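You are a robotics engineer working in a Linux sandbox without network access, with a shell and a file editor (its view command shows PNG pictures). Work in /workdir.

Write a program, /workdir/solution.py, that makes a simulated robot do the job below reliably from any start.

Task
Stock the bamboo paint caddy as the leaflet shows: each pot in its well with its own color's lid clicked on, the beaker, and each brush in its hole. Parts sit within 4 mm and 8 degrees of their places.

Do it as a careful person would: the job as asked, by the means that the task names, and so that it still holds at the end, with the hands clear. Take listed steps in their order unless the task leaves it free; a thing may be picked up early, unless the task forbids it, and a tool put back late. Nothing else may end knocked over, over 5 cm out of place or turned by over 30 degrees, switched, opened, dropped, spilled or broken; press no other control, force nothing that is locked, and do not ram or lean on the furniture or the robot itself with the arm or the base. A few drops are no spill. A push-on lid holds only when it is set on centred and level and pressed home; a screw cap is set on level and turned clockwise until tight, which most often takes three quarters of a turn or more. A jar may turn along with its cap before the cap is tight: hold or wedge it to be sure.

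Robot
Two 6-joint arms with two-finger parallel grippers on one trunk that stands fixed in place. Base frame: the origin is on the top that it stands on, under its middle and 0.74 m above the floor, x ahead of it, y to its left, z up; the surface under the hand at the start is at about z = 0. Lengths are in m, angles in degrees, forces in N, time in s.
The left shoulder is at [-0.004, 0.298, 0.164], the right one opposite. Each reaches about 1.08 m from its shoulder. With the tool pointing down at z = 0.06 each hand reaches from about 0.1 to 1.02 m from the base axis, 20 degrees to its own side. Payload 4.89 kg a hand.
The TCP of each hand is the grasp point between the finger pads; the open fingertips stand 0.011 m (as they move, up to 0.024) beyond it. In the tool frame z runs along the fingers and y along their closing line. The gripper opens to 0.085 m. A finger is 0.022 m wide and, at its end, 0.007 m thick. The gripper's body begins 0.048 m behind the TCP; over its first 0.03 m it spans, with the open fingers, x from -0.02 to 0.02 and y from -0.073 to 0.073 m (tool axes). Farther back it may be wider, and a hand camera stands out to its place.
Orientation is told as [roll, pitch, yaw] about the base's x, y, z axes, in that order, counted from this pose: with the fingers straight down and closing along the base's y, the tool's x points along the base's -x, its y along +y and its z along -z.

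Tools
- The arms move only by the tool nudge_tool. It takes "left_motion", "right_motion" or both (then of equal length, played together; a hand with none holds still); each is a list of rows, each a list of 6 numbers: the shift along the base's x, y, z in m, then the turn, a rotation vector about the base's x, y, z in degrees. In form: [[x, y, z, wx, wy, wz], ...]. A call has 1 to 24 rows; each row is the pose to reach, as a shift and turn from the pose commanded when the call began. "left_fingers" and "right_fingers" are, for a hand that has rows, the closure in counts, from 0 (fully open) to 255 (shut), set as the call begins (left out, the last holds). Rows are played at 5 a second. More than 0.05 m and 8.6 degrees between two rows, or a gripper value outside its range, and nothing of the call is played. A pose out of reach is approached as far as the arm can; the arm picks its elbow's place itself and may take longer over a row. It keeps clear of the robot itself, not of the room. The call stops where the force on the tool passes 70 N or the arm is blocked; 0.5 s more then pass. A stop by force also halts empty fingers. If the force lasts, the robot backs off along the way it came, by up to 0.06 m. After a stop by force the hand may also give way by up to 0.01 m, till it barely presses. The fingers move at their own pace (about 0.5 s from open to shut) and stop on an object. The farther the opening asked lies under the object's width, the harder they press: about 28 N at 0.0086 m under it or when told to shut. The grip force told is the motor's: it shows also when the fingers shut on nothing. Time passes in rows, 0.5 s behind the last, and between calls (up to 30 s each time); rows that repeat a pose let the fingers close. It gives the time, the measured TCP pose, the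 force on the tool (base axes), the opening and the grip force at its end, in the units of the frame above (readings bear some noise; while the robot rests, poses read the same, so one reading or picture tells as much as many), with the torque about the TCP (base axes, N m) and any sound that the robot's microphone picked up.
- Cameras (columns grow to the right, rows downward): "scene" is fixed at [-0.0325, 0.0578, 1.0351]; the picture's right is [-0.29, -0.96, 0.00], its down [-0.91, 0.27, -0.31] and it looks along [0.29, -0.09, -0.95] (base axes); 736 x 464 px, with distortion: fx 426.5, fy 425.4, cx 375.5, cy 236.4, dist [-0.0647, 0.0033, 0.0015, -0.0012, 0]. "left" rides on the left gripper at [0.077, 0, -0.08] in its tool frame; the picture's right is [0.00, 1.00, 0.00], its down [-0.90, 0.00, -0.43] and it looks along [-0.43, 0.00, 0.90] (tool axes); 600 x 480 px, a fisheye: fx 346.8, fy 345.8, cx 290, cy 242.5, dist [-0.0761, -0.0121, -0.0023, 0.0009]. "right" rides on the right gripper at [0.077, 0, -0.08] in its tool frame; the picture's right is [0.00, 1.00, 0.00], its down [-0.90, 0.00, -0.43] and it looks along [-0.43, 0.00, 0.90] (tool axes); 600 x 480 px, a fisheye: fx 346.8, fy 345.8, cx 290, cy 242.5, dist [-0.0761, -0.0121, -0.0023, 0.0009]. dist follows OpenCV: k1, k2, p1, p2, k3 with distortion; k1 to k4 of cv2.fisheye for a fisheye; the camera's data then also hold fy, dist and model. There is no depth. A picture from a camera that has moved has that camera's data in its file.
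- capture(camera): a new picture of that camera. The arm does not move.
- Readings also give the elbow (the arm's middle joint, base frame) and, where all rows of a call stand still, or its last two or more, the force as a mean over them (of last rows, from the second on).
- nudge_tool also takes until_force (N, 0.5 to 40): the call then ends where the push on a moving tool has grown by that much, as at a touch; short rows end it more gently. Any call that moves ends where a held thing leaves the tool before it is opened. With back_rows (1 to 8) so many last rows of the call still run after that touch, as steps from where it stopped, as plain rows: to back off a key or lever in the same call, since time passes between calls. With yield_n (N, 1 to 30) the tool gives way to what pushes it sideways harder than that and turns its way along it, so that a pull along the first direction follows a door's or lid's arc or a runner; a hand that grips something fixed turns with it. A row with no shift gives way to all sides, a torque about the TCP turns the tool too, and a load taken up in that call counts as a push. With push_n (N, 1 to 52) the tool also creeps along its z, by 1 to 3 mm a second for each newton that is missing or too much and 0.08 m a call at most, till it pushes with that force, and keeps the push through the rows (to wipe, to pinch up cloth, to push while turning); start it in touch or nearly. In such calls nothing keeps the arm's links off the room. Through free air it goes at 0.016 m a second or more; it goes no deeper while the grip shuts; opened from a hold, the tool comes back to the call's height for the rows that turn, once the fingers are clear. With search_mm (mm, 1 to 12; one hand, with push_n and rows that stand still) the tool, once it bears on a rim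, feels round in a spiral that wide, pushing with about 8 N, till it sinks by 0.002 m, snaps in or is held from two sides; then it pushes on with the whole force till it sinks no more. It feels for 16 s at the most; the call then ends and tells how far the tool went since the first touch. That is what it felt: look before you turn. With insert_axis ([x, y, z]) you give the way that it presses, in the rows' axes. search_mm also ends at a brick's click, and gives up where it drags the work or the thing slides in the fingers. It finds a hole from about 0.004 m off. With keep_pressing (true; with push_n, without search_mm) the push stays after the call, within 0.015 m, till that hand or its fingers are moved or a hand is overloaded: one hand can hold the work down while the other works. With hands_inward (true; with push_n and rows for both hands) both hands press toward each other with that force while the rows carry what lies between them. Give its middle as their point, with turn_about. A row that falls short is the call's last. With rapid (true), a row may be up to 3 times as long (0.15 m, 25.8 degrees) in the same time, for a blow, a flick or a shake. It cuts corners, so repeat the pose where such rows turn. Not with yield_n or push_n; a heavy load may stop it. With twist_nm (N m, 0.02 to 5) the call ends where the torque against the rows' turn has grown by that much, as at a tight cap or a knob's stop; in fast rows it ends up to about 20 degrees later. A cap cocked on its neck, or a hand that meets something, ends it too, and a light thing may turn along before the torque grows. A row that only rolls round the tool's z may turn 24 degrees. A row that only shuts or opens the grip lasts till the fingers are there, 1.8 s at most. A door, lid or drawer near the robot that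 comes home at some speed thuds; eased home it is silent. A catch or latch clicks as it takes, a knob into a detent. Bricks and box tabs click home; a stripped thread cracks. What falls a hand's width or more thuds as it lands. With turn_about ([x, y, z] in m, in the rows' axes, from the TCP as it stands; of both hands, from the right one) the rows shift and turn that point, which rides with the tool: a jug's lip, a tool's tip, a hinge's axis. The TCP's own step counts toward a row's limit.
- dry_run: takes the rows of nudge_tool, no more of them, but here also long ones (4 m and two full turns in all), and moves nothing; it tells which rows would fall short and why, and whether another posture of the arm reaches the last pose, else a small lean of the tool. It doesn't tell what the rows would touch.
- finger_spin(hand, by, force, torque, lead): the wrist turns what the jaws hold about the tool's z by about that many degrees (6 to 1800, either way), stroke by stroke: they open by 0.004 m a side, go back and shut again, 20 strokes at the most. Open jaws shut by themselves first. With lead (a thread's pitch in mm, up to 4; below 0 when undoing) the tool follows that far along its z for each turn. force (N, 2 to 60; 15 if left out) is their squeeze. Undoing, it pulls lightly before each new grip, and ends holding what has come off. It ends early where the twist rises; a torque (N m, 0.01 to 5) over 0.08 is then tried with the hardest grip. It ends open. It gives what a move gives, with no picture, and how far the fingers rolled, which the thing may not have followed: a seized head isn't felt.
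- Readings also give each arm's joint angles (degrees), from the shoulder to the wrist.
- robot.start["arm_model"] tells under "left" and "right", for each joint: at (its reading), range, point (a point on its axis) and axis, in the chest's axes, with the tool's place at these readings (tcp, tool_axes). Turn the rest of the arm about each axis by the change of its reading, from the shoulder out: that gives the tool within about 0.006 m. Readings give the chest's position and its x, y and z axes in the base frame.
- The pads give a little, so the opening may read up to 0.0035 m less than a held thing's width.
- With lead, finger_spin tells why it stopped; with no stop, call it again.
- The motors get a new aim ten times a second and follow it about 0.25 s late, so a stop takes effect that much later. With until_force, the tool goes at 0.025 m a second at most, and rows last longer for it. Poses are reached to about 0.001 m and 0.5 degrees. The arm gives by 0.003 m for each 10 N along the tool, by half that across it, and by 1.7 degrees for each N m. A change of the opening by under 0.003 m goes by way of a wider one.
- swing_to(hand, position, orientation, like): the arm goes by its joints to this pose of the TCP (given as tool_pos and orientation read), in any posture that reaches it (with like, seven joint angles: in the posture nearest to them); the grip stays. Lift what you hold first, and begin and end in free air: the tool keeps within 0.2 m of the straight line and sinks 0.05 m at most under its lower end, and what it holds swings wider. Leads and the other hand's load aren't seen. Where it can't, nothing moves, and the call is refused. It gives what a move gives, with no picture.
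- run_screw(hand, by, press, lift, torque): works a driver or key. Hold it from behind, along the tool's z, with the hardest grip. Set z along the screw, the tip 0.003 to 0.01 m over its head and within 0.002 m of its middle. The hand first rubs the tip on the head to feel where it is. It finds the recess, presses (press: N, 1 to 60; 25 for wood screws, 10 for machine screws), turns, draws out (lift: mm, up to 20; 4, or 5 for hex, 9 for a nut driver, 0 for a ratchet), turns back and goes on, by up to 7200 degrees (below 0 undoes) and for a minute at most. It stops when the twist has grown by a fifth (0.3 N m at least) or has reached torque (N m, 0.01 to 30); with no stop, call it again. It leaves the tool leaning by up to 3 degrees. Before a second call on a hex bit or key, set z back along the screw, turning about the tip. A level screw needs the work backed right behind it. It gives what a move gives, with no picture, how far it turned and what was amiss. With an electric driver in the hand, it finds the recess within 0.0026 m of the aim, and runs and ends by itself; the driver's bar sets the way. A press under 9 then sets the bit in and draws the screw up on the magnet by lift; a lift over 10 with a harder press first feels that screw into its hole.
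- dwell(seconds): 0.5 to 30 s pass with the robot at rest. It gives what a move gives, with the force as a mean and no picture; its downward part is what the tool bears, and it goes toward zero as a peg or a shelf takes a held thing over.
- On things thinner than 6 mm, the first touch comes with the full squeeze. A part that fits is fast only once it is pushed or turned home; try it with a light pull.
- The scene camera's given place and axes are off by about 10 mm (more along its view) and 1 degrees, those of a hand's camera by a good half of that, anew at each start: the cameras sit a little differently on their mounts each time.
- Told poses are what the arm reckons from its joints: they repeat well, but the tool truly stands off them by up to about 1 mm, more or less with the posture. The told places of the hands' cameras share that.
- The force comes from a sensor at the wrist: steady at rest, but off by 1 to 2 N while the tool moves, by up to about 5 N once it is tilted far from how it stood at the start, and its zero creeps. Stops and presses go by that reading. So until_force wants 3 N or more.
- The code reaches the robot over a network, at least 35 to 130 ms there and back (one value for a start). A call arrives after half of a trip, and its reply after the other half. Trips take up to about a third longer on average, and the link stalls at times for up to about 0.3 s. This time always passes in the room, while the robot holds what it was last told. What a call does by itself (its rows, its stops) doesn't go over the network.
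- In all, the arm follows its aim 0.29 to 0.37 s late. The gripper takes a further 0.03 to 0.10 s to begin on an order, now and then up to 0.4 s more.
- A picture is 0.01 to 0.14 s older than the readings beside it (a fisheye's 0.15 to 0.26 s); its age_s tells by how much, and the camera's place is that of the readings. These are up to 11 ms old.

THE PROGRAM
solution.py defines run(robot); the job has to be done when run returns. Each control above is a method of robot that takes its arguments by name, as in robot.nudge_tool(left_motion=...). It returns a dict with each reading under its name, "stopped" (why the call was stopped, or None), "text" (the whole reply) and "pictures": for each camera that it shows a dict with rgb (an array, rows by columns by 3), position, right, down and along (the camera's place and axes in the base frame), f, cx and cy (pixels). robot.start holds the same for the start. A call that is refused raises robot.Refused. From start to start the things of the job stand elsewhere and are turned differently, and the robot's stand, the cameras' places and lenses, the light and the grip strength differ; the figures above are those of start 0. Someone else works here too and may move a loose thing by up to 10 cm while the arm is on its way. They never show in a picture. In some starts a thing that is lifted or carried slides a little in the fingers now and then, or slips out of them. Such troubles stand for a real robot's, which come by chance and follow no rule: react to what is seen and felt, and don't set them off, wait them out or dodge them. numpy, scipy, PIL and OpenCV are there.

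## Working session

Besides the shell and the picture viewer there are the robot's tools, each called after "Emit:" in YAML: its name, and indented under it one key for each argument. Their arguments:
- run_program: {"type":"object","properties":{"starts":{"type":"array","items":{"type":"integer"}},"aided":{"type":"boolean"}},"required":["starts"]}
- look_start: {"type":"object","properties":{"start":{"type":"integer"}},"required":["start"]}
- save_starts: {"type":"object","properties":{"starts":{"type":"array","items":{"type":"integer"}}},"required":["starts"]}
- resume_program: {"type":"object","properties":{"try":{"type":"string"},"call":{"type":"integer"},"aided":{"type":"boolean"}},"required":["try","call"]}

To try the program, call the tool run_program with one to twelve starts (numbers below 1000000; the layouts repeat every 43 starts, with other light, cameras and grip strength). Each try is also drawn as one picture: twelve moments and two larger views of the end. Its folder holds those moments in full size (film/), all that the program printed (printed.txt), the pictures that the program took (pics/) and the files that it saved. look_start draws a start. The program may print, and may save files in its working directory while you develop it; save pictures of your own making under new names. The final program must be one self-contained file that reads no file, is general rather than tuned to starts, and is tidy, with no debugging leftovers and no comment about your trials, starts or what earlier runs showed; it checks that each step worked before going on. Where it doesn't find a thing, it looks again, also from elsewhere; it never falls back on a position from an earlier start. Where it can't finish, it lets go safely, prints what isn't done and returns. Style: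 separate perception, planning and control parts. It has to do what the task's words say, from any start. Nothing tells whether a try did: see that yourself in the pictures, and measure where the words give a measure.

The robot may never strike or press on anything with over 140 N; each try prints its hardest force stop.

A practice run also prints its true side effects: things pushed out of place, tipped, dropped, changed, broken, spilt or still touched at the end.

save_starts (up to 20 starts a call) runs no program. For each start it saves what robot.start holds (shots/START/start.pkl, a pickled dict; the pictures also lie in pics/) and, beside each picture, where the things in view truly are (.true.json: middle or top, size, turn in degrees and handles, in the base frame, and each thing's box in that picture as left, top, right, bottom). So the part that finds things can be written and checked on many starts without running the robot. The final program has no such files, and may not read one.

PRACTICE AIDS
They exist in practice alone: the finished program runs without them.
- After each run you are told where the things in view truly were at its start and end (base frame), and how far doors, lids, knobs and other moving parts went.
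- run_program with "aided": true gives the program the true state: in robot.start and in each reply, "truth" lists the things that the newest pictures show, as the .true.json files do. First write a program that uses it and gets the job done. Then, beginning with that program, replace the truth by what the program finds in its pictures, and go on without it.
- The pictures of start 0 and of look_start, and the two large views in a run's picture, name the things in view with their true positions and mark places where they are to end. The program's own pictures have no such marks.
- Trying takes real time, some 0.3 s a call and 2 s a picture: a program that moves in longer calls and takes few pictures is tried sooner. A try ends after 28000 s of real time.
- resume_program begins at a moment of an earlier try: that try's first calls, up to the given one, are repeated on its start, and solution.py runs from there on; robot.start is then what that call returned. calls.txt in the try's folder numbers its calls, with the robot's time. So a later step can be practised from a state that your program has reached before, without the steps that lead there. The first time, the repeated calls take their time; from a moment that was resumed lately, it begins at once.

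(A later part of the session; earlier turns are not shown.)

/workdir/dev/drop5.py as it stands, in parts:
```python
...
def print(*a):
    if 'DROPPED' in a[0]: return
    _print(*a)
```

```bash
cd /workdir && sed -n 1100,1600p solution.py
```

```text
    offset = points - thing.middle
    along = offset @ thing.axis
    across = np.linalg.norm(offset - along[..., None] * thing.axis, axis=-1)
    return corner_gap(across - thing.shape.radius, abs(along) - thing.shape.height / 2)


def caddy_gap(points, caddy):
    x, y, z = np.moveaxis(into_frame(caddy, points), -1, 0)
    return corner_gap(abs(x) - CADDY_HALF[0], abs(y) - CADDY_HALF[1], z - CADDY_TOP)


def leaflet_gap(points, leaflet):
    """Distance to the leaflet, to the wall behind it, and to what may stand in line with it at other workplaces."""
    x, y, z = np.moveaxis(into_frame(leaflet, points), -1, 0)
    lean = np.radians(LEAFLET_LEAN)
    front = np.maximum(z * np.sin(lean) - x * np.cos(lean), z - LEAFLET_LENGTH * np.cos(lean))
    return np.minimum(corner_gap(front, np.minimum(abs(y) - LEAFLET_WIDTH / 2, WORKPLACE_HALF - abs(y))), WALL_BEHIND - x)


MAST = [
    (np.array([0.0, 0.0, 0.0]), np.array([0.0, 0.0, 0.03]), 0.051),
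    (np.array([0.0, 0.0, 0.0]), np.array([0.0, 0.0, 0.09]), 0.030),
    (np.array([0.062, -0.014, 0.097]), np.array([-0.08, -0.014, 0.097]), 0.014),
    (np.array([0.062, 0.014, 0.097]), np.array([-0.08, 0.014, 0.097]), 0.014),
    (np.array([0.007, 0.0, 0.10]), np.array([-0.176, 0.0, 0.80]), 0.020),
]
BODY_MARGIN, FURNITURE_MARGIN, TRAVEL_MARGIN = 0.022, 0.012, 0.015
WORKPLACE_HALF, WALL_BEHIND = 0.58, 0.26
TILTS, BRUSH_TILTS = (0, 10, -10, 20, -20, 30, -30, 40), (0, -5, 5, -10, 10, -15, -20, -30, -40, -47)
LEAST_TILT, MOST_TILT = -50, 55
RESTING_LEANS = {"pot": 81, "beaker": 84, "brush": 90, "lid": 76}
YAWS = np.arange(-180.0, 180.0, 10.0)
HOVER, CLOSE_UP = 0.075, 0.028
SHOULDER_SWEEP, MOST_CROWDING = 0.245, 0.035
MOST_SLIDE, CADDY_OPENING, CADDY_PLAY = np.array([0.039, 0.039, 20.0]), 0.077, 9.0
POLAR_SCALE = np.array([0.008, 1.0, 1.0, 0.002, 0.004])


@dataclass(frozen=True)
class Setting:
    """What counts for one hand's clearances, besides its pose."""
    hand: str
    other_pose: np.ndarray
    opening: float
    load: Thing = None
    ignore: tuple = ()
    close_up: bool = False


@dataclass(frozen=True)
class Reach:
    """A pose for a hand, with the pose in which the other one waits meanwhile."""
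    hand: str
    other_pose: np.ndarray
    pose: np.ndarray
    cost: float


def other(hand):
    return HANDS[hand == HANDS[0]]


def shifted(poses, shift):
    moved = np.array(poses, float)
    moved[..., :3] += shift
    return moved


def turned_poses(yaw, tilt):
    yaw, tilt = np.broadcast_arrays(yaw, tilt)
    return np.stack([0 * yaw, 0 * yaw, 0 * yaw, yaw, tilt], -1).astype(float)


def held_over(poses, points, ground):
    """The poses, raised as far as it takes to keep these points of the tool above a height."""
    lowest = poses[..., 2] + (tool_axes(poses)[..., 2, :] @ np.transpose(points)).min(-1)
    return shifted(poses, np.multiply.outer(np.maximum(ground - lowest, 0), UP))


def fingertips(thing):
    """The corners of the fingers' ends when they hold this part, with a little room beyond them."""
    return np.array([[x, 0.0, fingertip_reach(thing.shape.grip_width) + 0.0024] for x in (-0.011, 0.011)])


def grasp_poses(thing, yaw, tilt):
    poses = turned_poses(yaw, tilt)
    poses = shifted(poses, thing.at(thing.shape.grip_height) - thing.shape.grip_depth * tool_axes(poses)[..., 2])
    return held_over(poses, fingertips(thing), max(thing.fallen * thing.rims()[:, 2].min(), 0.0))


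def grasp_choices(thing, target):
    """Ways to grasp a part so that it can be set down like the target, as (cost, yaws, tilt), the cheapest first.
    The pads lie along its axis, and on the way to its seat the camera must see it well."""
    tilts = BRUSH_TILTS if thing.kind == "brush" else TILTS
    if thing.lean < 5:
        return [(abs(tilt) / 4, YAWS, tilt) for tilt in tilts]
    least, most = (LEAST_TILT, MOST_TILT) if target.fallen else (min(tilts), max(tilts))
    choices = []
    for side, tilt in itertools.product((1, -1), range(LEAST_TILT, MOST_TILT + 1, 5)):
        yaws = YAWS if thing.lean > 175 else np.array([bearing(side * thing.axis)])
        last_tilt = tilt + side * (target.lean - thing.lean)
        if least - 2 <= last_tilt <= most + 2:
            choices.append(((tilt / 25) ** 2 + (last_tilt / 25) ** 2, yaws, tilt))
    return sorted(choices, key=lambda choice: choice[0])


def pinch_poses(thing, opening, tilt, offset):
    """Poses that take a part across any breadth that fits the opening, off its middle by a share of its length."""
    yaws = bearing(thing.axis) + YAWS
    yaws = yaws[np.ptp(thing.rims() @ level(yaws + 90).T, axis=0) < opening - 0.007]
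    lengths = np.ptp(thing.rims() @ level(yaws).T, axis=0)
    poses = turned_poses(yaws, tilt)
    poses = shifted(poses, thing.middle + offset * lengths[:, None] * level(yaws) - 0.012 * tool_axes(poses)[..., 2])
    return held_over(poses, fingertips(thing), max(thing.rims()[:, 2].min(), 0.0))


def place_poses(load, target, yaw):
    """Poses in which a held part is placed like the target; the yaw is free only for an upright one."""
    tilt = np.degrees(np.arctan2(load.axis[0], -load.axis[2]))
    if target.lean > 5:
        side = -np.sign(tilt)
        yaw, tilt = [bearing(side * target.axis)], tilt + side * target.lean
    poses = turned_poses(yaw, tilt)
    poses = shifted(poses, target.foot - tool_axes(poses) @ load.foot)
    return held_over(poses, np.vstack([fingertips(load), load.rims()]), 0.0)


def drag_poses(caddy, goal, side, tilt):
    """First and last pose for drawing the caddy with a finger in each of two wells. The hand
    turns farther by the fingers' play, and rises on its way so that it does not pin the caddy down."""
    x, y, _ = np.mean([SEATS["pot", "pink"], SEATS["pot", "purple"]], 0)
    tips = [from_frame(caddy, [x, y, CADDY_TOP - 0.009]), from_frame(goal, [x, y, CADDY_TOP - 0.005])]
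    poses = turned_poses(side + np.array([caddy[2], goal[2] + np.clip(2 * (goal - caddy)[2], -CADDY_PLAY, CADDY_PLAY)]), tilt)
    return shifted(poses, tips - fingertip_reach(CADDY_OPENING) * tool_axes(poses)[..., 2])


def sighting_poses(place):
    """Poses drawn back from a place so far that the held part no longer hides it."""
    return shifted(place, -0.095 * tool_axes(place)[..., 2])


def view_poses(target, distance, yaw, tilt):
    """Poses whose camera has the target in the part of the picture that the fingers leave free."""
    poses = turned_poses(yaw, tilt)
    sight = CAMERA_AXES @ unit([0.0, -0.15, 1.0])
    return shifted(poses, target - np.einsum("pij,pj->pi", tool_axes(poses), CAMERA_PLACE + distance * sight))


def behind_mast(poses):
    """Whether the mast hides the places of these poses from a hand that hovers over them."""
    sights = tool_axes(poses) @ CAMERA_PLACE + HOVER * UP
    points = poses[:, :3] + np.linspace(0, 1, 12)[:, None, None] * sights
    return np.min([capsule_gap(points, *capsule) for capsule in MAST], (0, 1)) < 0.015


def approach_opening(thing):
    return thing.shape.grip_width + (0.018 if thing.kind == "brush" else 0.013)


def release_opening(thing):
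    return thing.shape.grip_width + (0.014 if thing.kind == "brush" else 0.008)


class Planner:
    """Chooses poses and paths that keep the arms clear of the robot and of the room."""

    def __init__(self, start, world):
        self.arms = {hand: Arm(start, hand) for hand in HANDS}
        self.world = world
        self.random = np.random.default_rng(0)
        self.variety = 0.0

    def floor(self, points):
        """The height up to which there may be things that are not known as yet, or not one by one."""
        if self.world.leaflet is None or self.world.caddy is None:
            return 0.28
        if self.world.clutter is not None:
            return 0.03
        return np.where(caddy_gap(points * [1, 1, 0], self.world.caddy) < 0.06, 0.07, 0.16)

    def slack(self, poses, setting):
        """For each pose, the least clearance beyond the margin; below zero it is not to be taken."""
        poses = np.atleast_2d(poses)
        easy, links = self.arms[setting.hand].posture(poses)
        balls = hand_balls(setting.opening)
        if setting.load is not None:
            shape = setting.load.shape
            heights = np.linspace(0, shape.height, 2 + int(shape.height / 0.05))
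            skin = np.vstack([circle(setting.load.at(h), setting.load.axis, shape.radius, 6)[0] for h in heights])
            balls = np.vstack([balls, np.c_[skin, np.full(len(skin), 0.002)]])
        centres = poses[:, None, :3] + np.einsum("pij,bj->pbi", tool_axes(poses), balls[:, :3])
        wrist, wrist_radii = link_balls(links, ("wrist 1", "wrist 2", "wrist 3"))
        centres, radii = np.hstack([centres, wrist]), np.r_[balls[:, 3], wrist_radii]

        margin = 0.001 if setting.close_up else TRAVEL_MARGIN
        gaps = [centres[..., 2] - (0.0 if setting.close_up else self.floor(centres)) - margin]
        for start, end, radius in (links[name] for name in ("base", "shoulder", "upper arm")):
            gaps.append(capsule_gap(centres, start[:, None], end[:, None], radius) - BODY_MARGIN)
        slack = (np.min(gaps, 0) - radii).min(1)

        arm, arm_radii = link_balls(links, ("shoulder", "upper arm", "elbow", "forearm"))
        centres, radii = np.hstack([centres, arm]), np.r_[radii, arm_radii]
        gaps = [capsule_gap(centres, *capsule) - FURNITURE_MARGIN for capsule in MAST]
        gaps += [capsule_gap(centres, *capsule) - BODY_MARGIN
                 for capsule in self.arm_capsules(other(setting.hand), setting.other_pose)]
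        gaps += [thing_gap(centres, thing) - margin
                 for name, thing in self.world.things.items() if name not in setting.ignore]
        gaps += [corner_gap(apart(centres, peg) - PEG_RADIUS, centres[..., 2] - PEG_TOP) for peg in self.world.pegs]
        if self.world.caddy is not None:
            gaps.append(caddy_gap(centres, self.world.caddy) - margin)
        if self.world.leaflet is not None:
            gaps.append(leaflet_gap(centres, self.world.leaflet) - FURNITURE_MARGIN - margin)
        return np.where(easy, np.minimum(slack, (np.min(gaps, 0) - radii).min(1)), -1.0)

    def arm_capsules(self, hand, pose):
        _, links = self.arms[hand].posture(pose[None])
        along = tool_axes(pose)[:, 2]
        capsules = [(start[0], end[0], radius) for start, end, radius in links.values()]
        return capsules + [(pose[:3] - 0.06 * along, pose[:3] - 0.11 * along, 0.105)]

    def rest_poses(self, hand):
        """Poses in which an arm waits out of the other one's way."""
        arm = self.arms[hand]
        return arm.from_polar([(-arm.side * outward, reach, height, 0, 0) for outward, reach, height in (
            (25, 0.40, 0.38), (0, 0.30, 0.55), (-25, 0.28, 0.62), (70, 0.40, 0.38))])

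    def awkwardness(self, hand, poses):
        """A cost for strained postures; after a failure it holds some chance, so that other poses get their turn."""
        _, reach, _, yaw, _ = self.arms[hand].to_polar(poses).T
        chance = self.variety * self.random.uniform(size=len(poses))
        strain = (yaw / 120) ** 2 + 10 * np.maximum(0.22 - reach, 0) + 10 * np.maximum(reach - 0.8, 0)
        return strain + 4 * behind_mast(poses) + chance

    def stroke_cost(self, poses, setting):
        """Cost of coming straight down to each pose and leaving it again; infinite where there is no room."""
        close_up = replace(setting, close_up=True, load=None)
        stages = [(shifted(poses, lift * UP), close_up) for lift in (0.0, 0.015, 0.035, 0.055)]
        stages.append((shifted(poses, HOVER * UP), replace(setting, load=None)))
        if setting.load is not None:
            stages.append((sighting_poses(poses), setting))
        slack = np.where((LEAST_TILT - 10 < poses[:, 4]) & (poses[:, 4] < MOST_TILT + 5), np.inf, -1.0)
        for stage, stage_setting in stages:
            alive = slack > 0
            if alive.any():
                slack[alive] = np.minimum(slack[alive], self.slack(stage[alive], stage_setting))
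        return np.where(slack > 0, self.awkwardness(setting.hand, poses) + 0.01 / (abs(slack) + 0.001), np.inf)

    def swings_clear(self, hand, start, goal, things):
        """Whether the shoulder, which turns with the arm whatever its path, clears these things between two poses."""
        arm = self.arms[hand]
        _, links = arm.posture(arm.from_polar(np.linspace(*arm.to_polar([start, goal]), 30)))
        _, ends, radius = links["shoulder"]
        return all(thing_gap(ends, thing).min() > radius + TRAVEL_MARGIN for thing in things)

    def best_reach(self, hands, present, options):
        """The cheapest of the (cost, pose) that options(hand, other pose) yields; None if none has room."""
        best, things = Reach(None, None, None, np.inf), self.world.things.values()
        pairs = [(0.3 * rank + 1.5 * (np.linalg.norm((rest - present[other(hand)])[:3]) > 0.02), hand, rest)
                 for hand in hands for rank, rest in enumerate(self.rest_poses(other(hand)))]
        for bother, hand, rest in sorted(pairs, key=lambda pair: pair[0]):
            bother += self.variety * self.random.uniform()
            waiting = Setting(other(hand), self.rest_poses(hand)[0], MAX_OPENING)
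            for cost, pose in options(hand, rest) if bother < best.cost else ():
                if (bother + cost < best.cost and self.swings_clear(hand, present[hand], pose, things)
                        and self.slack(rest, waiting)[0] > 0 and self.swings_clear(other(hand), present[other(hand)], rest, things)):
                    best = Reach(hand, rest, pose, bother + cost)
        return best if best.hand else None

    def viewpoint(self, hands, present, target, distance, yaw):
        """Where to look at a target from, if possible at this distance and this yaw from the arm's heading."""
        turned, farther, tilts = (grid.ravel() for grid in np.meshgrid(np.arange(-60.0, 61.0, 15.0), (0, 0.04, 0.09, 0.15), TILTS))

        def options(hand, rest):
            heading = bearing(target - self.arms[hand].shoulder)
            poses = view_poses(target, distance + farther[:, None], heading + yaw + turned, tilts)
            cost = abs(turned) / 25 + 20 * farther + abs(tilts) / 10 + 0.3 * self.awkwardness(hand, poses)
            cost[self.slack(poses, Setting(hand, rest, MAX_OPENING)) < 0.003] = np.inf
            yield cost.min(), poses[cost.argmin()]

        return self.best_reach(hands, present, options)

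    def place_options(self, load, target, hand, rest):
        """Yields the best pose; it costs more if the part, once there, would shut an arm in."""
        poses = place_poses(load, target, YAWS)
        ignore = (load.name, ("pot", load.colour)) if load.kind == "lid" else (load.name,)
        cost = self.stroke_cost(poses, Setting(hand, rest, release_opening(load), load, ignore))
        pose = poses[cost.argmin()]
        shut_in = [not self.swings_clear(arm, start, self.rest_poses(arm)[0], [target])
                   for arm, start in ((hand, pose), (other(hand), rest))]
        yield cost.min() + 10 * sum(shut_in), pose

    def place(self, hand, present, load, target):
        """How to set a held part down like the target."""
        return self.best_reach([hand], present, functools.partial(self.place_options, load, target))

    def picks(self, present, thing, targets):
        """Yields for each target how to grasp a part so that the same hand can set it down so; None where none can."""
        @functools.cache
        def best_grasp(hand, rest, yaws, tilt):
            poses = grasp_poses(thing, np.array(yaws), tilt)
            cost = self.stroke_cost(poses, Setting(hand, np.array(rest), approach_opening(thing), ignore=(thing.name,)))
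            return cost.min(), poses[cost.argmin()]

        def options(target, hand, rest):
            least = np.inf
            for strain, yaws, tilt in grasp_choices(thing, target):
                if strain > least:
                    return
                cost, pose = best_grasp(hand, tuple(rest), tuple(yaws), tilt)
                if strain + cost < least:
                    cost += strain + next(self.place_options(in_tool(thing, pose[:3], tool_axes(pose)), target, hand, rest))[0]
                    least = min(least, cost)
                    yield cost, pose

        for target in targets:
            yield self.best_reach(HANDS, present, functools.partial(options, target))

    def pick(self, present, thing):
        """How to grasp a part so that the same hand can seat it."""
        return next(self.picks(present, thing, [self.world.seat(thing.name)]))

    def stopovers(self, thing):
        """The part at free places: standing there if it can, else lying this way or that. A lid lies on its edge."""
        spots, shape = self.free_spots(thing.foot)[:40], thing.shape
        axes = [turn(RESTING_LEANS[thing.kind] * way) @ UP for way in level(np.arange(0.0, 360.0, 45.0))]
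        standing = [Thing(*thing.name, spot, UP, True) for spot in spots[::2]]
        lying = [Thing(*thing.name, spot + shape.foot_radius * UP - shape.height / 2 * axis * [1, 1, 0], axis, True)
                 for spot in spots[::3] for axis in axes]
        return lying if thing.kind == "brush" else standing + lying * bool(thing.lean > 60)

    def relay(self, present, thing):
        """A stopover from which a part can be seated, and how to grasp it to get it there; (None, None) if there is none."""
        stopovers = self.stopovers(thing)
        for stopover, reach in zip(stopovers, self.picks(present, thing, stopovers)):
            rested = Thing(*thing.name, stopover.foot * [1, 1, 0], UP, True) if thing.kind == "lid" else stopover
            if reach and self.pick(present, rested):
                return stopover, reach
        return None, None

    def pinch(self, present, thing, opening):
        """How to take hold of a part anyhow, only to get it out of a tight place."""
        def options(hand, rest):
            for tilt, offset in itertools.product((0, 20, -20, 40, -40), (0.0, 0.15, -0.15, 0.3, -0.3)):
                poses = pinch_poses(thing, opening, tilt, offset)
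                askew = abs(np.sin(2 * np.radians(poses[:, 3] - bearing(thing.axis))))
                cost = self.stroke_cost(poses, Setting(hand, rest, opening, ignore=(thing.name,))) + 4 * askew
                yield cost.min() + abs(tilt) / 10 + 10 * abs(offset), poses[cost.argmin()]

        return self.best_reach(HANDS, present, options)

    def lay_aside(self, reach, load):
        """A pose in which a part that is held anyhow hovers over a free place; None if there is none."""
        setting = Setting(reach.hand, reach.other_pose, MAX_OPENING, load, (load.name,))
        for spot in self.free_spots(reach.pose)[:40]:
            poses = shifted(turned_poses(YAWS, reach.pose[4]), spot + 0.03 * UP)
            cost = self.stroke_cost(poses, setting)
            if cost.min() < np.inf and apart(spot, reach.pose) > 0.05:
                return shifted(poses[cost.argmin()], HOVER * UP)
        return None

    def obstacles(self):
        """Places on the table where something other than the caddy is."""
        marks = [self.world.clutter, sheet_points(self.world.leaflet, np.linspace(-1, 1, 100), 0.0)]
        marks += [thing.rims() for thing in self.world.things.values()]
        marks += [circle(foot, UP, 0.08, 24)[0] for foot in [MAST[0][0]] + [arm.shoulder for arm in self.arms.values()]]
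        return np.vstack(marks) * [1, 1, 0]

    def free_spots(self, near):
        """Bare places on the table between the robot and the leaflet, the nearest first."""
        spots = table_grid(0.04).reshape(-1, 3)
        gaps = [KDTree(self.obstacles()).query(spots)[0], caddy_gap(spots, self.world.caddy),
                -into_frame(self.world.leaflet, spots)[:, 0], spots[:, 0] - 0.08]
        spots = spots[np.min(gaps, 0) > 0.07]
        return spots[np.argsort(apart(spots, near) + apart(spots, self.world.caddy))]

    def crowding(self, caddy, colours=BRUSHES):
        """How far these brushes, once in the caddy, would stand inside the circles that the shoulders sweep."""
        holes = from_frame(caddy, [SEATS["brush", colour] for colour in colours])
        return sum(np.maximum(SHOULDER_SWEEP - apart(holes, arm.shoulder), 0).sum() for arm in self.arms.values())

    def roomier_place(self, home):
        """A frame near its home to which the caddy can slide over bare table, with its brush holes out of the shoulders' way."""
        caddy, obstacles = self.world.caddy, self.obstacles()
        obstacles = obstacles[caddy_gap(obstacles, caddy) < 0.2]
        room = np.minimum(caddy_gap(obstacles, caddy) - 0.001, 0.018)
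        shares = [np.array(share) for share in itertools.product(np.linspace(-1, 1, 9), repeat=3) if np.hypot(*share[:2]) < 1.07]
        shares.sort(key=lambda share: self.crowding(home + share * MOST_SLIDE) + 0.004 * np.linalg.norm(share))
        return next((goal for goal in home + shares * MOST_SLIDE
                     if all((caddy_gap(obstacles, frame) > room).all() for frame in np.linspace(caddy, goal, 5))), caddy)

    def caddy_grasp(self, present, goal):
        """How to hook the fingers into the empty caddy to draw it to this frame."""
        def options(hand, rest):
            for side, tilt in itertools.product((90, -90), (0, 10, -10)):
                poses = drag_poses(self.world.caddy, goal, side, tilt)
                yield abs(tilt) / 2 + self.stroke_cost(shifted(poses, 0.02 * UP), Setting(hand, rest, CADDY_OPENING)).max(), poses[0]

        return self.best_reach(HANDS, present, options)

    def route(self, start, goal, setting, detour):
        """A clear path as a list of legs, each an array of poses; None if none is found.
        With a detour above zero it is not the shortest one, but one by chance."""
        arm = self.arms[setting.hand]
        ends = arm.to_polar([start, goal])
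        least = min(0.0, self.slack(np.array([start, goal]), setting).min() - 0.001)
        nodes = [ends] + [ends + [0, 0, lift, 0, 0] for lift in (0.03, 0.07, 0.12, 0.2)]
        spread = self.random.uniform(-1, 1, (160, 5)) * [25, 0.15, 0.12, 40, 15 * (setting.load is None)]
        spread[:, 2] += 0.1
        nodes.append(ends[0] + self.random.uniform(0, 1, (160, 5)) * (ends[1] - ends[0]) + spread)
        nodes = np.vstack(nodes)
        nodes = np.vstack([ends, nodes[2:][self.slack(arm.from_polar(nodes[2:]), setting) > 0]])
        lengths = np.linalg.norm((nodes[:, None] - nodes) * POLAR_SCALE, axis=-1) + 0.03
        tolls = np.exp(detour * self.random.uniform(size=lengths.shape))
        legs = {}
        for _ in range(400):
            distance, before = dijkstra(lengths * tolls, indices=0, return_predecessors=True)
            if not np.isfinite(distance[1]):
                break
            chain = [1]
            while chain[0]:
                chain.insert(0, before[chain[0]])
            for a, b in itertools.pairwise(chain):
                if (a, b) not in legs:
                    legs[a, b] = arm.from_polar(np.linspace(nodes[a], nodes[b], int(lengths[a, b] / 0.012)))
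                    if self.slack(legs[a, b], setting).min() < least:
                        lengths[a, b] = lengths[b, a] = np.inf
                        break
            else:
                return [legs[pair] for pair in itertools.pairwise(chain)]
        return None


# ======================================================================================
# Control
# ======================================================================================

ROW_SHIFT, ROW_TURN, MAX_ROWS = 0.040, 7.5, 24
RUN_IN = 0.016
TOUCH, BUMP, LID_PRESS, CADDY_DRAG = 4.0, 6.0, 9.0, 20.0


class Trouble(Exception):
    """A step did not go as meant; the job looks again and tries anew."""


def paced(leg):
    """The poses of a leg spaced into rows, with a gentle start and end."""
    steps = np.diff(leg, axis=0)
    effort = np.maximum(np.linalg.norm(steps[:, :3], axis=1) / ROW_SHIFT, np.linalg.norm(steps[:, 3:], axis=1) / ROW_TURN)
    covered = np.r_[0, np.cumsum(effort)]
    ramp = [0.3, 0.7] if covered[-1] > 1 else [0.5]
    speeds = np.r_[ramp, np.ones(max(0, int(np.ceil(covered[-1] - 2)))), ramp[::-1]]
    marks = covered[-1] * np.cumsum(speeds) / speeds.sum()
    return np.stack([np.interp(marks, covered, column) for column in leg.T], -1)


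class Control:
    """Drives the arms and the grippers, and takes the pictures."""

    def __init__(self, robot):
        self.robot = robot
        self.reading = robot.start
        self.mounts = {hand: np.zeros(6) for hand in HANDS}
        self.casts = {}
        self.at_rest = True
        self.clicks = 0

    def tool(self, hand):
        return read_tool(self.reading, hand)

    def pose(self, hand):
        _, tilt, yaw = self.reading[hand + "_orientation"]
        return np.r_[self.reading[hand + "_tool_pos"], yaw, tilt]

    def poses(self):
        return {hand: self.pose(hand) for hand in HANDS}

    def opening(self, hand):
        return self.reading[hand + "_gripper_width"]

    def rows(self, hand, poses):
        position, axes = self.tool(hand)
        turns = Rotation.from_matrix(tool_axes(poses) @ axes.T).as_rotvec(degrees=True)
        for row in range(1, len(turns)):
            if np.linalg.norm(turns[row] - turns[row - 1]) > 180:
                turns[row] -= 360 * unit(turns[row])
        return np.c_[poses[:, :3] - position, turns]

    def send(self, hand, rows, opening=None, **options):
        """Plays rows in one call; returns why it was stopped, or None."""
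        rows = np.asarray(rows, float)
        options[hand + "_motion"] = rows.tolist()
        if opening is not None:
            options[hand + "_fingers"] = int(np.clip(round(255 * (1 - opening / MAX_OPENING)), 0, 255))
        try:
            self.reading = self.robot.nudge_tool(**options)
        except self.robot.Refused as refusal:
            raise Trouble(f"a move was refused: {refusal}") from refusal
        self.at_rest = len(rows) > 1 and np.allclose(rows[-3:], rows[-1]) and not self.reading["stopped"]
        self.clicks += any(sound in self.reading["text"].partition("heard:")[2] for sound in ("snap", "click"))
        return self.reading["stopped"]
```

```bash
cd /workdir && sed -n 1600,2151p solution.py
```

```text
        return self.reading["stopped"]

    def follow(self, hand, legs, opening=None):
        """Moves through free air along these legs and comes to rest at their end."""
        poses = np.vstack([paced(leg) for leg in legs] + [legs[-1][-1]] * 2)
        for part in np.array_split(poses, -(-len(poses) // (MAX_ROWS - 1))):
            stopped = self.send(hand, self.rows(hand, part), opening)
            if stopped:
                raise Trouble(stopped)
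            miss = self.rows(hand, part[-1:])[0]
            if np.linalg.norm(miss[:3]) > 0.012 or np.linalg.norm(miss[3:]) > 4:
                raise Trouble(f"the {hand} hand fell short of its pose")

    def glide(self, hand, goal, opening=None):
        """Moves straight to a pose nearby."""
        start = self.pose(hand)
        start[3] = goal[3] + wrap(start[3] - goal[3])
        self.follow(hand, [np.array([start, goal])], opening)

    def rise(self, hand, height):
        self.glide(hand, shifted(self.pose(hand), height * UP))

    def feel(self, hand, shift, force, pace):
        """Moves by a shift at most, by pace a row; tells whether that ended at a touch of this force."""
        shares = np.linspace(0, 1, min(MAX_ROWS, int(np.linalg.norm(shift) / pace) + 1) + 1)[1:]
        return self.send(hand, np.outer(shares, np.r_[shift, 0, 0, 0]), until_force=force) is not None

    def steer_down(self, hand, point, target):
        """Comes down from RUN_IN above till a point of the tool is at a target, or till a touch. A joint that turns
        back overshoots, so what the arm leaves over is worked off on the way down, and only in part at each step."""
        for height in np.linspace(RUN_IN, 0.0, 5)[1:]:
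            position, axes = self.tool(hand)
            miss = target + height * UP - position - axes @ point
            share = 0.6 * (np.linalg.norm(miss[:2]) > 0.00035)
            if (share or not height) and self.feel(hand, miss * [share, share, 1.0], BUMP, 0.006):
                return

    def set_opening(self, hand, opening):
        self.send(hand, np.zeros((2, 6)), opening)

    def in_reach(self, hand, legs):
        """Asks the robot whether it would get all along these legs."""
        poses = np.vstack(legs)
        poses = poses[np.unique(np.linspace(0, len(poses) - 1, MAX_ROWS).round().astype(int))]
        try:
            answer = self.robot.dry_run(**{hand + "_motion": self.rows(hand, poses).tolist()})
        except self.robot.Refused:
            return False
        return "fall short" not in answer["text"]

    def look(self, hand):
        if not self.at_rest:
            self.send(hand, np.zeros((2, 6)))
        picture = self.robot.capture(camera=hand)["pictures"][hand]
        view = View(picture, *self.tool(hand), self.opening(hand), self.mounts[hand], self.casts.get(hand))
        self.casts[hand] = view.cast
        return view


# ======================================================================================
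# The job
# ======================================================================================

FIRST_LOOKS = [
    ("right", (0.45, -0.40, 0.33, 0, 10)), ("left", (0.50, -0.08, 0.33, 0, 0)), ("left", (0.33, -0.10, 0.33, 0, 20)),
    ("left", (0.50, 0.20, 0.33, 0, 0)), ("left", (0.33, 0.18, 0.33, 0, 20)), ("right", (0.55, -0.25, 0.42, 0, 10)),
    ("right", (0.50, -0.55, 0.42, 0, 10)), ("left", (0.50, 0.00, 0.48, 0, 15)),
]
CALIBRATION_LOOKS = [(0.0, 0.30, 0), (-0.04, 0.22, -100), (0.0, 0.18, 0), (0.04, 0.22, 100), (0.0, 0.28, 50), (0.0, 0.28, -50)]
ROUNDS, ATTEMPTS, SETBACKS = 3, 12, 3
SQUEEZE = 0.008
HOLE_TRIES = 0.0012 * np.array([(0, 0), (0, 0), (1, 0), (-1, 0), (0, 1), (0, -1), (2, 0), (-2, 0), (1, 1), (-1, -1), (1, -1), (-1, 1)])


class Workplace:
    """Moves the hands about and keeps what is known of the things up to date."""

    def __init__(self, robot):
        self.world = World()
        self.control = Control(robot)
        self.planner = Planner(robot.start, self.world)
        self.hand = HANDS[0]
        self.load = None
        self.pressed_home = set()

    def travel(self, hand, goal, opening=None, onward=None):
        """Brings a hand to a pose by a clear path; a further pose is checked for reach as well."""
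        load = self.load if hand == self.hand else None
        setting = Setting(hand, self.control.pose(other(hand)), max(opening or 0, self.control.opening(hand)),
                          load, (load.name,) if load else ())
        for detour in (0, 2, 4):
            legs = self.planner.route(self.control.pose(hand), np.array(goal, float), setting, detour)
            if legs and self.control.in_reach(hand, legs + ([] if onward is None else [onward])):
                self.control.follow(hand, legs, opening)
                return
        raise Trouble(f"the {hand} hand has no clear path")

    def work_with(self, hand, other_pose):
        """Makes this the working hand, with the other one waiting in that pose."""
        if np.linalg.norm((self.control.pose(other(hand)) - other_pose)[:3]) > 0.02:
            try:
                self.travel(other(hand), other_pose)
            except Trouble:
                self.travel(hand, self.planner.rest_poses(hand)[0])
                self.travel(other(hand), other_pose)
        self.hand = hand

    def look_at(self, target, distance, yaw=0, hands=HANDS):
        reach = self.planner.viewpoint([self.hand] if self.load else hands, self.control.poses(), target, distance, yaw)
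        if reach is None:
            raise Trouble("there is no place to look from")
        self.work_with(reach.hand, reach.other_pose)
        self.travel(self.hand, reach.pose, None if self.load else MAX_OPENING)
        return self.control.look(self.hand)

    def survey(self):
        """Finds the leaflet and the caddy from high up, calibrates both cameras on the caddy, and finds the parts."""
        for hand in HANDS:
            self.control.rise(hand, max(0.0, 0.34 - self.control.pose(hand)[2]))
        looks, uncalibrated = [], list(HANDS)
        for hand, pose in FIRST_LOOKS:
            with contextlib.suppress(Trouble):
                self.work_with(hand, self.planner.rest_poses(other(hand))[0])
                self.travel(hand, pose)
                looks.append((hand, self.control.look(hand)))
                views = [view for _, view in looks]
                self.world.leaflet = find_leaflet(views) if len(views) >= 3 else None
                while self.world.leaflet is not None and uncalibrated:
                    self.world.caddy = spot_caddy(views)
                    looks += [(uncalibrated[0], view) for view in self.calibrate(uncalibrated[0])]
                    del uncalibrated[0]
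            if not uncalibrated:
                break
        else:
            raise Trouble("the leaflet or the caddy was not found")
        views = [view.mounted(self.control.mounts[hand]) for hand, view in looks]
        leaflet = find_leaflet(views)
        self.world.leaflet = self.world.leaflet if leaflet is None else leaflet
        self.take_stock(views)

    def calibrate(self, hand):
        views = []
        for along, distance, yaw in CALIBRATION_LOOKS:
            with contextlib.suppress(Trouble):
                views.append(self.look_at(from_frame(self.world.caddy, [along, 0, CADDY_TOP]), distance, yaw, [hand]))
            fit = calibrate(views, self.world.caddy) if len(views) >= 4 else None
            if fit is not None and fit.support > 0.85:
                self.world.caddy, self.control.mounts[hand] = fit.value
                return views
        raise Trouble(f"the {hand} camera's views of the caddy do not agree")

    def sweep(self, around, views):
        """Yields ever new views of the table, outward from a place, and adds them to these."""
        targets = from_frame(self.world.leaflet, [(x, y, 0) for x in (-0.40, -0.20, 0.0) for y in (-0.4, -0.2, 0.0, 0.2, 0.4)])
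        targets = sorted(targets, key=lambda target: apart(target, around))
        for yaw, target in itertools.product((0, 70), [around * [1, 1, 0]] + targets):
            if yaw or sum(view.sees(target) and unit(view.eye - target)[2] > 0.85 for view in views) < 2:
                with contextlib.suppress(Trouble):
                    views.append(self.look_at(target, 0.36, yaw))
                    yield views[-1]

    def take_stock(self, views):
        """Looks over the table till all the parts are found."""
        fits = [fit for view in views for fit in stock_sightings(view, PARTS, self.world.leaflet)]
        more_views = self.sweep(self.world.caddy, views)
        while len(agreed(fits)) < len(PARTS) and (view := next(more_views, None)):
            fits += stock_sightings(view, PARTS, self.world.leaflet)
        self.world.things.update(agreed(fits))
        for name in PARTS - self.world.things.keys():
            self.world.lose(name, self.world.caddy)
        self.world.clutter = find_clutter(views, self.world)

    def relocate(self, name):
        """Looks for a lost part, however it stands or lies; tells whether it was found."""
        tried = []
        for view in self.sweep(self.world.lost[name], []):
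            for place in likely_places(view, name, self.world):
                tries = sum(apart(place, old) < 0.025 for old in tried)
                if tries < 2:
                    tried.append(place)
                    views = self.look_round(place, 0.28 if name[0] == "brush" else 0.22, 35 * tries)
                    found = fit_anyhow(views, self.world.seat(name), place) if len(views) > 1 else None
                    if found is not None:
                        self.world.find(found)
                        return True
        return False

    def look_round(self, place, distance, yaw):
        """Views of a place from near by and from several sides."""
        views = []
        for side in (-70, 0, 70):
            with contextlib.suppress(Trouble):
                views.append(self.look_at(place, distance, yaw + side))
        return views

    def notice(self, view, around):
        """Takes note of loose parts near a place that are no longer where they were."""
        for name, thing in self.world.things.items():
            if name not in self.world.seated and apart(thing.foot, around) < 0.2 and thing.kind in ("pot", "beaker"):
                self.world.things[name] = follow_up(view, thing) or thing

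    def check_caddy(self, view):
        """Measures the caddy anew; trouble if it is not where the move was planned for."""
        hiding = [self.world.things[name] for name in self.world.seated] + ([self.held()] if self.load else [])
        before = self.world.caddy
        caddy = follow_up_caddy(view, before, hiding)
        if caddy is None:
            self.find_caddy()
            raise Trouble("the caddy was not where it had been")
        self.world.move_caddy(caddy)
        if apart(caddy, before) > 0.006 or abs(caddy[2] - before[2]) > 3:
            raise Trouble("the caddy has moved")

    def find_caddy(self):
        hiding = [self.world.things[name] for name in self.world.seated]
        for distance, yaw in ((0.38, 0), (0.42, 70), (0.42, -70)):
            view = self.look_at(from_frame(self.world.caddy, CADDY_TOP * UP), distance, yaw)
            caddy = follow_up_caddy(view, self.world.caddy, hiding)
            if caddy is not None:
                self.world.move_caddy(caddy)
                return view
        raise Trouble("the caddy was not found")

    def held(self):
        return in_base(self.load, *self.control.tool(self.hand))


class Handling(Workplace):
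    """Takes things up and sets them down."""

    def hover(self, reach, opening):
        self.work_with(reach.hand, reach.other_pose)
        self.travel(reach.hand, shifted(reach.pose, HOVER * UP), opening, reach.pose)

    def slide_caddy(self, goal):
        """Draws the empty caddy a little way over the table."""
        reach = self.planner.caddy_grasp(self.control.poses(), goal)
        if reach is None:
            raise Trouble("there is no room to grasp it")
        hand, side = reach.hand, reach.pose[3] - self.world.caddy[2]
        self.hover(reach, CADDY_OPENING)
        self.check_caddy(self.control.look(hand))
        self.control.glide(hand, shifted(reach.pose, CLOSE_UP * UP))
        self.check_caddy(self.control.look(hand))
        start, end = drag_poses(self.world.caddy, goal, side, reach.pose[4])
        self.control.feel(hand, (start - self.control.pose(hand))[:3], BUMP, 0.005)
        start[2] = self.control.pose(hand)[2]
        if start[2] > end[2] + 0.001:
            raise Trouble("the fingers met something on their way down")
        self.control.send(hand, self.control.rows(hand, np.linspace(start, end, 20)), until_force=CADDY_DRAG)
        drawn = wrap(self.control.pose(hand) - start)
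        self.control.send(hand, self.control.rows(hand, np.array([shifted(start + 0.9 * drawn, 0.004 * UP)])))
        self.control.rise(hand, HOVER)
        self.find_caddy()

    def fetch(self, thing, reach):
        """Grasps a part and lifts it."""
        self.hover(reach, approach_opening(thing))
        if not thing.fallen:
            thing = self.close_in(thing, reach)
        self.grip(thing, grasp_poses(thing, *reach.pose[3:]), thing.shape.grip_width - SQUEEZE)
        self.load = between_pads(self.load)
        self.check_grip()
        if thing.kind == "lid" and abs(thing.foot[2] - LID.stock_z) < 0.002:
            self.world.pegs.append(thing.foot)
        self.control.rise(self.hand, HOVER)

    def grip(self, thing, pose, opening):
        """Comes down by feel to a pose and closes the fingers on a part."""
        if self.control.feel(self.hand, (pose - self.control.pose(self.hand))[:3], BUMP, 0.005):
            self.world.lose(thing.name, thing.middle)
            raise Trouble("the fingers met something on their way down")
        self.control.set_opening(self.hand, opening)
        self.pressed_home.discard(thing.name)
        self.load = in_tool(thing, *self.control.tool(self.hand))

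    def shift_clear(self, thing):
        """Takes a part that lies too near something for a proper grasp in any way, and lays it at a free place."""
        for opening in np.minimum(approach_opening(thing) + np.array([0.0, 0.015]), MAX_OPENING):
            if reach := self.planner.pinch(self.control.poses(), thing, opening):
                break
        else:
            self.world.lose(thing.name, thing.middle)
            raise Trouble("neither hand can get at it")
        self.hover(reach, opening)
        self.grip(thing, reach.pose, 0.0)
        with contextlib.suppress(Trouble):
            self.control.rise(self.hand, HOVER)
            if (aside := self.planner.lay_aside(reach, self.load)) is not None:
                self.travel(self.hand, aside)
        self.let_go()

    def close_in(self, thing, reach):
        """Looks at a standing part from above it, comes down close and looks again; returns it as it is then."""
        hand = reach.hand
        view = self.control.look(hand)
        self.notice(view, thing.foot)
        found = follow_up(view, thing)
        if found is None:
            self.world.lose(thing.name, thing.foot)
            raise Trouble("it is not where it was")
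        self.world.find(found)
        pick = grasp_poses(found, *reach.pose[3:])
        setting = Setting(hand, reach.other_pose, approach_opening(thing), ignore=(thing.name,), close_up=True)
        if apart(found.foot, thing.foot) > 0.012 or self.planner.slack(pick, setting)[0] < -0.001:
            raise Trouble("it needs another approach")
        self.control.glide(hand, shifted(pick, CLOSE_UP * UP))
        fit = fit_thing([self.control.look(hand)], found, 0.003)
        if fit.support < 0.5 or apart(fit.value.foot, found.foot) > 0.004:
            raise Trouble("it moved while the hand came down")
        return fit.value

    def check_grip(self):
        if abs(self.control.opening(self.hand) - self.load.shape.grip_width) > 0.0055:
            self.world.lose(self.load.name, self.held().middle)
            self.load = None
            raise Trouble("the fingers do not hold it")

    def measure_load(self, view):
        self.check_grip()
        before, fit = self.load, follow_up_load(view, self.load)
        if fit.support < 0.45:
            raise Trouble("it cannot be made out in the fingers")
        self.load = fit.value
        if np.linalg.norm(self.load.axis - before.axis) > np.radians(5):
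            raise Trouble("it has turned in the fingers")

    def carry(self, target):
        """Brings the held part to where both it and its target are in view; returns the pose that sets it down there."""
        reach = self.planner.place(self.hand, self.control.poses(), self.load, target)
        if reach is None:
            raise Trouble("there is no room to set it down")
        self.work_with(self.hand, reach.other_pose)
        self.travel(self.hand, sighting_poses(reach.pose), onward=reach.pose)
        return reach.pose

    def touch_down(self, foot, yaw, lead, pace=0.002):
        """Lowers the held part toward a place, over the lead by feel; returns how far short of it the touch came."""
        pose = place_poses(self.load, Thing(*self.load.name, foot), yaw)
        if apart(pose, self.control.pose(self.hand)) > 0.006:
            self.control.glide(self.hand, shifted(pose, HOVER * UP))
        self.control.glide(self.hand, shifted(pose, (lead + RUN_IN) * UP))
        self.control.steer_down(self.hand, self.load.foot, foot + lead * UP)
        touched = self.control.feel(self.hand, -(lead + 0.008) * UP, TOUCH, pace)
        self.check_grip()
        if not touched:
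            raise Trouble("it meets nothing where it should")
        return self.held().foot[2] - foot[2]

    def seat(self):
        """Sets the held part into its well or hole, or clicks the held lid onto its pot."""
        name = self.load.name
        yaw = self.carry(self.world.seat(name))[3]
        view = self.control.look(self.hand)
        self.measure_load(view)
        self.check_caddy(view)
        if self.load.kind == "lid":
            self.click_on(view, yaw)
        else:
            self.insert(yaw)
        self.world.find(self.world.seat(name))
        self.release()

    def insert(self, yaw):
        """A brush that meets the caddy's top tells by that where its foot is, and then tries round about."""
        foot = self.world.seat(self.load.name).foot
        for ahead, aside in HOLE_TRIES if self.load.kind == "brush" else HOLE_TRIES[:1]:
            short = self.touch_down(foot + ahead * level(yaw) + aside * level(yaw + 90), yaw, CADDY_TOP - SEAT_Z + 0.007)
            if short < 0.007:
                return
            if self.load.kind == "brush" and abs(short + SEAT_Z - CADDY_TOP) < 0.007:
                self.load = with_foot_at(self.load, *self.control.tool(self.hand), CADDY_TOP)
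        raise Trouble("it does not go home")

    def click_on(self, view, yaw):
        foot = self.world.seat(self.load.name).foot
        pot = confirm(view, self.world.seat(("pot", self.load.colour)), 0.003)
        if pot is not None:
            foot[:2] = pot.at(POT.height)[:2]
        clicks = self.control.clicks
        if self.touch_down(foot, yaw, 0.011, 0.001) > 0.004 and self.control.clicks == clicks:
            raise Trouble("it does not sit on its pot")
        self.control.feel(self.hand, -0.006 * UP, LID_PRESS, 0.001)
        if self.control.clicks == clicks and self.held().foot[2] > foot[2] + 0.001:
            raise Trouble("it does not click")
        self.pressed_home.add(self.load.name)

    def set_down(self, target):
        """Stands or lays the held part at a place outside the caddy."""
        pose = self.carry(target)
        self.control.glide(self.hand, shifted(pose, HOVER * UP))
        self.let_go()

    def let_go(self):
        """Lowers the held part till it rests on something, and opens the hand."""
        if self.control.opening(self.hand) > 0.004:
            self.control.feel(self.hand, -(self.held().rims()[:, 2].min() + 0.012) * UP, TOUCH, 0.003)
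        self.world.lose(self.load.name, self.held().middle)
        self.release()

    def release(self):
        opening = max(release_opening(self.load), self.control.opening(self.hand) + 0.007)
        self.load = None
        self.control.set_opening(self.hand, opening)
        self.control.rise(self.hand, HOVER)

    def back_off(self):
        """Lifts the working hand clear after trouble, and finds out whether it still holds its part."""
        with contextlib.suppress(Trouble):
            if self.load:
                self.check_grip()
        setting = Setting(self.hand, self.control.pose(other(self.hand)), self.control.opening(self.hand), self.load,
                          (self.load.name,) if self.load else ())
        lifts = np.arange(0.0, 0.12, 0.02)
        clear = self.planner.slack(shifted(np.tile(self.control.pose(self.hand), (len(lifts), 1)), np.outer(lifts, UP)), setting)
        with contextlib.suppress(Trouble):
            self.control.rise(self.hand, lifts[np.minimum(clear, 0).argmax()])


class Job(Handling):
    """The leaflet's steps: each part is fetched, seated and checked, and tried anew after trouble."""

    def work(self):
        self.survey()
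        self.make_room()
        for _ in range(ROUNDS):
            for name in self.order():
                if name not in self.world.seated:
                    self.stock(name)
            self.review()
            if len(self.world.seated) == len(PARTS):
                return

    def make_room(self):
        """Brushes that stand too near a shoulder would shut its arm in, so the caddy is moved away from there first."""
        home = self.world.caddy
        for _ in range(SETBACKS if self.planner.crowding(home) > MOST_CROWDING else 0):
            before, goal = self.world.caddy, self.planner.roomier_place(home)
            if self.planner.crowding(before) - self.planner.crowding(goal) < MOST_CROWDING / 2:
                return
            try:
                self.slide_caddy(goal)
            except Trouble as trouble:
                print(f"caddy: {trouble}")
                home = home + self.world.caddy - before
                self.back_off()

    def order(self):
        """The leaflet's order; among the brushes, one that would be in a shoulder's way comes last."""
        return sorted(PARTS, key=lambda name: name[0] == "brush" and self.planner.crowding(self.world.caddy, name[1:]))

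    def stock(self, name):
        kind, colour = name
        if kind == "lid" and ("pot", colour) not in self.world.seated:
            return
        setbacks = 0
        for attempt in range(ATTEMPTS):
            self.planner.variety = 1.5 * max(0, attempt - 2)
            if name in self.world.lost and not self.relocate(name):
                print(f"{colour} {kind}: it was not found")
                return
            try:
                if self.load and setbacks >= SETBACKS:
                    self.put_away()
                elif self.advance(name):
                    self.world.seated.add(name)
                    return
            except Trouble as trouble:
                print(f"{colour} {kind}: {trouble}")
                self.back_off()
            setbacks = setbacks + 1 if self.load else 0
        if self.load:
            self.put_away()

    def advance(self, name):
        """Brings a part to its seat, or to a place from which that can be done; tells whether it is seated then."""
        if self.load is None:
            thing = self.world.things[name]
            if self.is_seated(thing):
                return True
            reach = self.planner.pick(self.control.poses(), thing)
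            if reach is None:
                self.relay(thing)
                return False
            self.fetch(thing, reach)
        self.seat()
        if not self.shows_seated(self.control.look(self.hand), name):
            self.world.lose(name, self.world.seat(name).foot)
            raise Trouble("it does not show in its place")
        return True

    def shows_seated(self, view, name):
        return self.is_seated(confirm(view, self.world.seat(name), 0.003))

    def is_seated(self, thing):
        if thing is None or thing.kind == "lid" and thing.name not in self.pressed_home:
            return False
        return thing.lean < 5 and np.linalg.norm(thing.middle - self.world.seat(thing.name).middle) < 0.003

    def relay(self, thing):
        stopover, reach = self.planner.relay(self.control.poses(), thing)
        if reach is not None:
            self.fetch(thing, reach)
            self.set_down(stopover)
        elif thing.fallen:
            self.shift_clear(thing)
        else:
            raise Trouble("neither hand can bring it to its place")

    def put_away(self):
        """Sets the held part down at a free place, or else right below."""
        for target in self.planner.stopovers(self.held()):
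            try:
                if self.load and self.planner.place(self.hand, self.control.poses(), self.load, target):
                    self.set_down(target)
            except Trouble:
                self.back_off()
        if self.load:
            self.let_go()

    def review(self):
        """Looks over the stocked caddy; a part that does not show in its place counts as lost."""
        doubtful = [(kind, colour) for kind, colour in self.order() if (kind, colour) in self.world.seated
                    and not (kind == "pot" and ("lid", colour) in self.world.seated)]
        self.planner.variety, view = 0.0, None
        for yaw in (0, 0, 60, -60, 100):
            with contextlib.suppress(Trouble):
                if doubtful:
                    view = self.look_at(self.world.seat(doubtful[0]).middle, 0.26, yaw)
                    self.check_caddy(view)
                    doubtful = [name for name in doubtful if not self.shows_seated(view, name)]
        for name in doubtful if view else ():
            self.world.lose(name, self.world.seat(name).foot)

    def clear_hands(self):
        for hand in (self.hand, other(self.hand)):
            for pose in self.planner.rest_poses(hand):
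                with contextlib.suppress(Trouble):
                    if self.planner.swings_clear(hand, self.control.pose(hand), pose, self.world.things.values()):
                        self.travel(hand, pose)
                        break


def run(robot):
    job = Job(robot)
    try:
        job.work()
    except Trouble as trouble:
        print(f"Stopped: {trouble}")
    job.clear_hands()
    missing = [f"{colour} {kind}" for kind, colour in PARTS if (kind, colour) not in job.world.seated]
    print("Not done: " + ", ".join(missing) if missing else "The caddy is stocked.")
```

```bash
cd /workdir && md5sum solution.py && python -c "
import random
s=random.SystemRandom().sample(range(1000,100000),12);print(s,[x%43 for x in s])"
```

```text
80eae0960f789723631f26e36139340e  solution.py
[64476, 88115, 3211, 79607, 69036, 7904, 68255, 10725, 79189, 54816, 79212, 37741] [19, 8, 29, 14, 21, 35, 14, 18, 26, 34, 6, 30]
```

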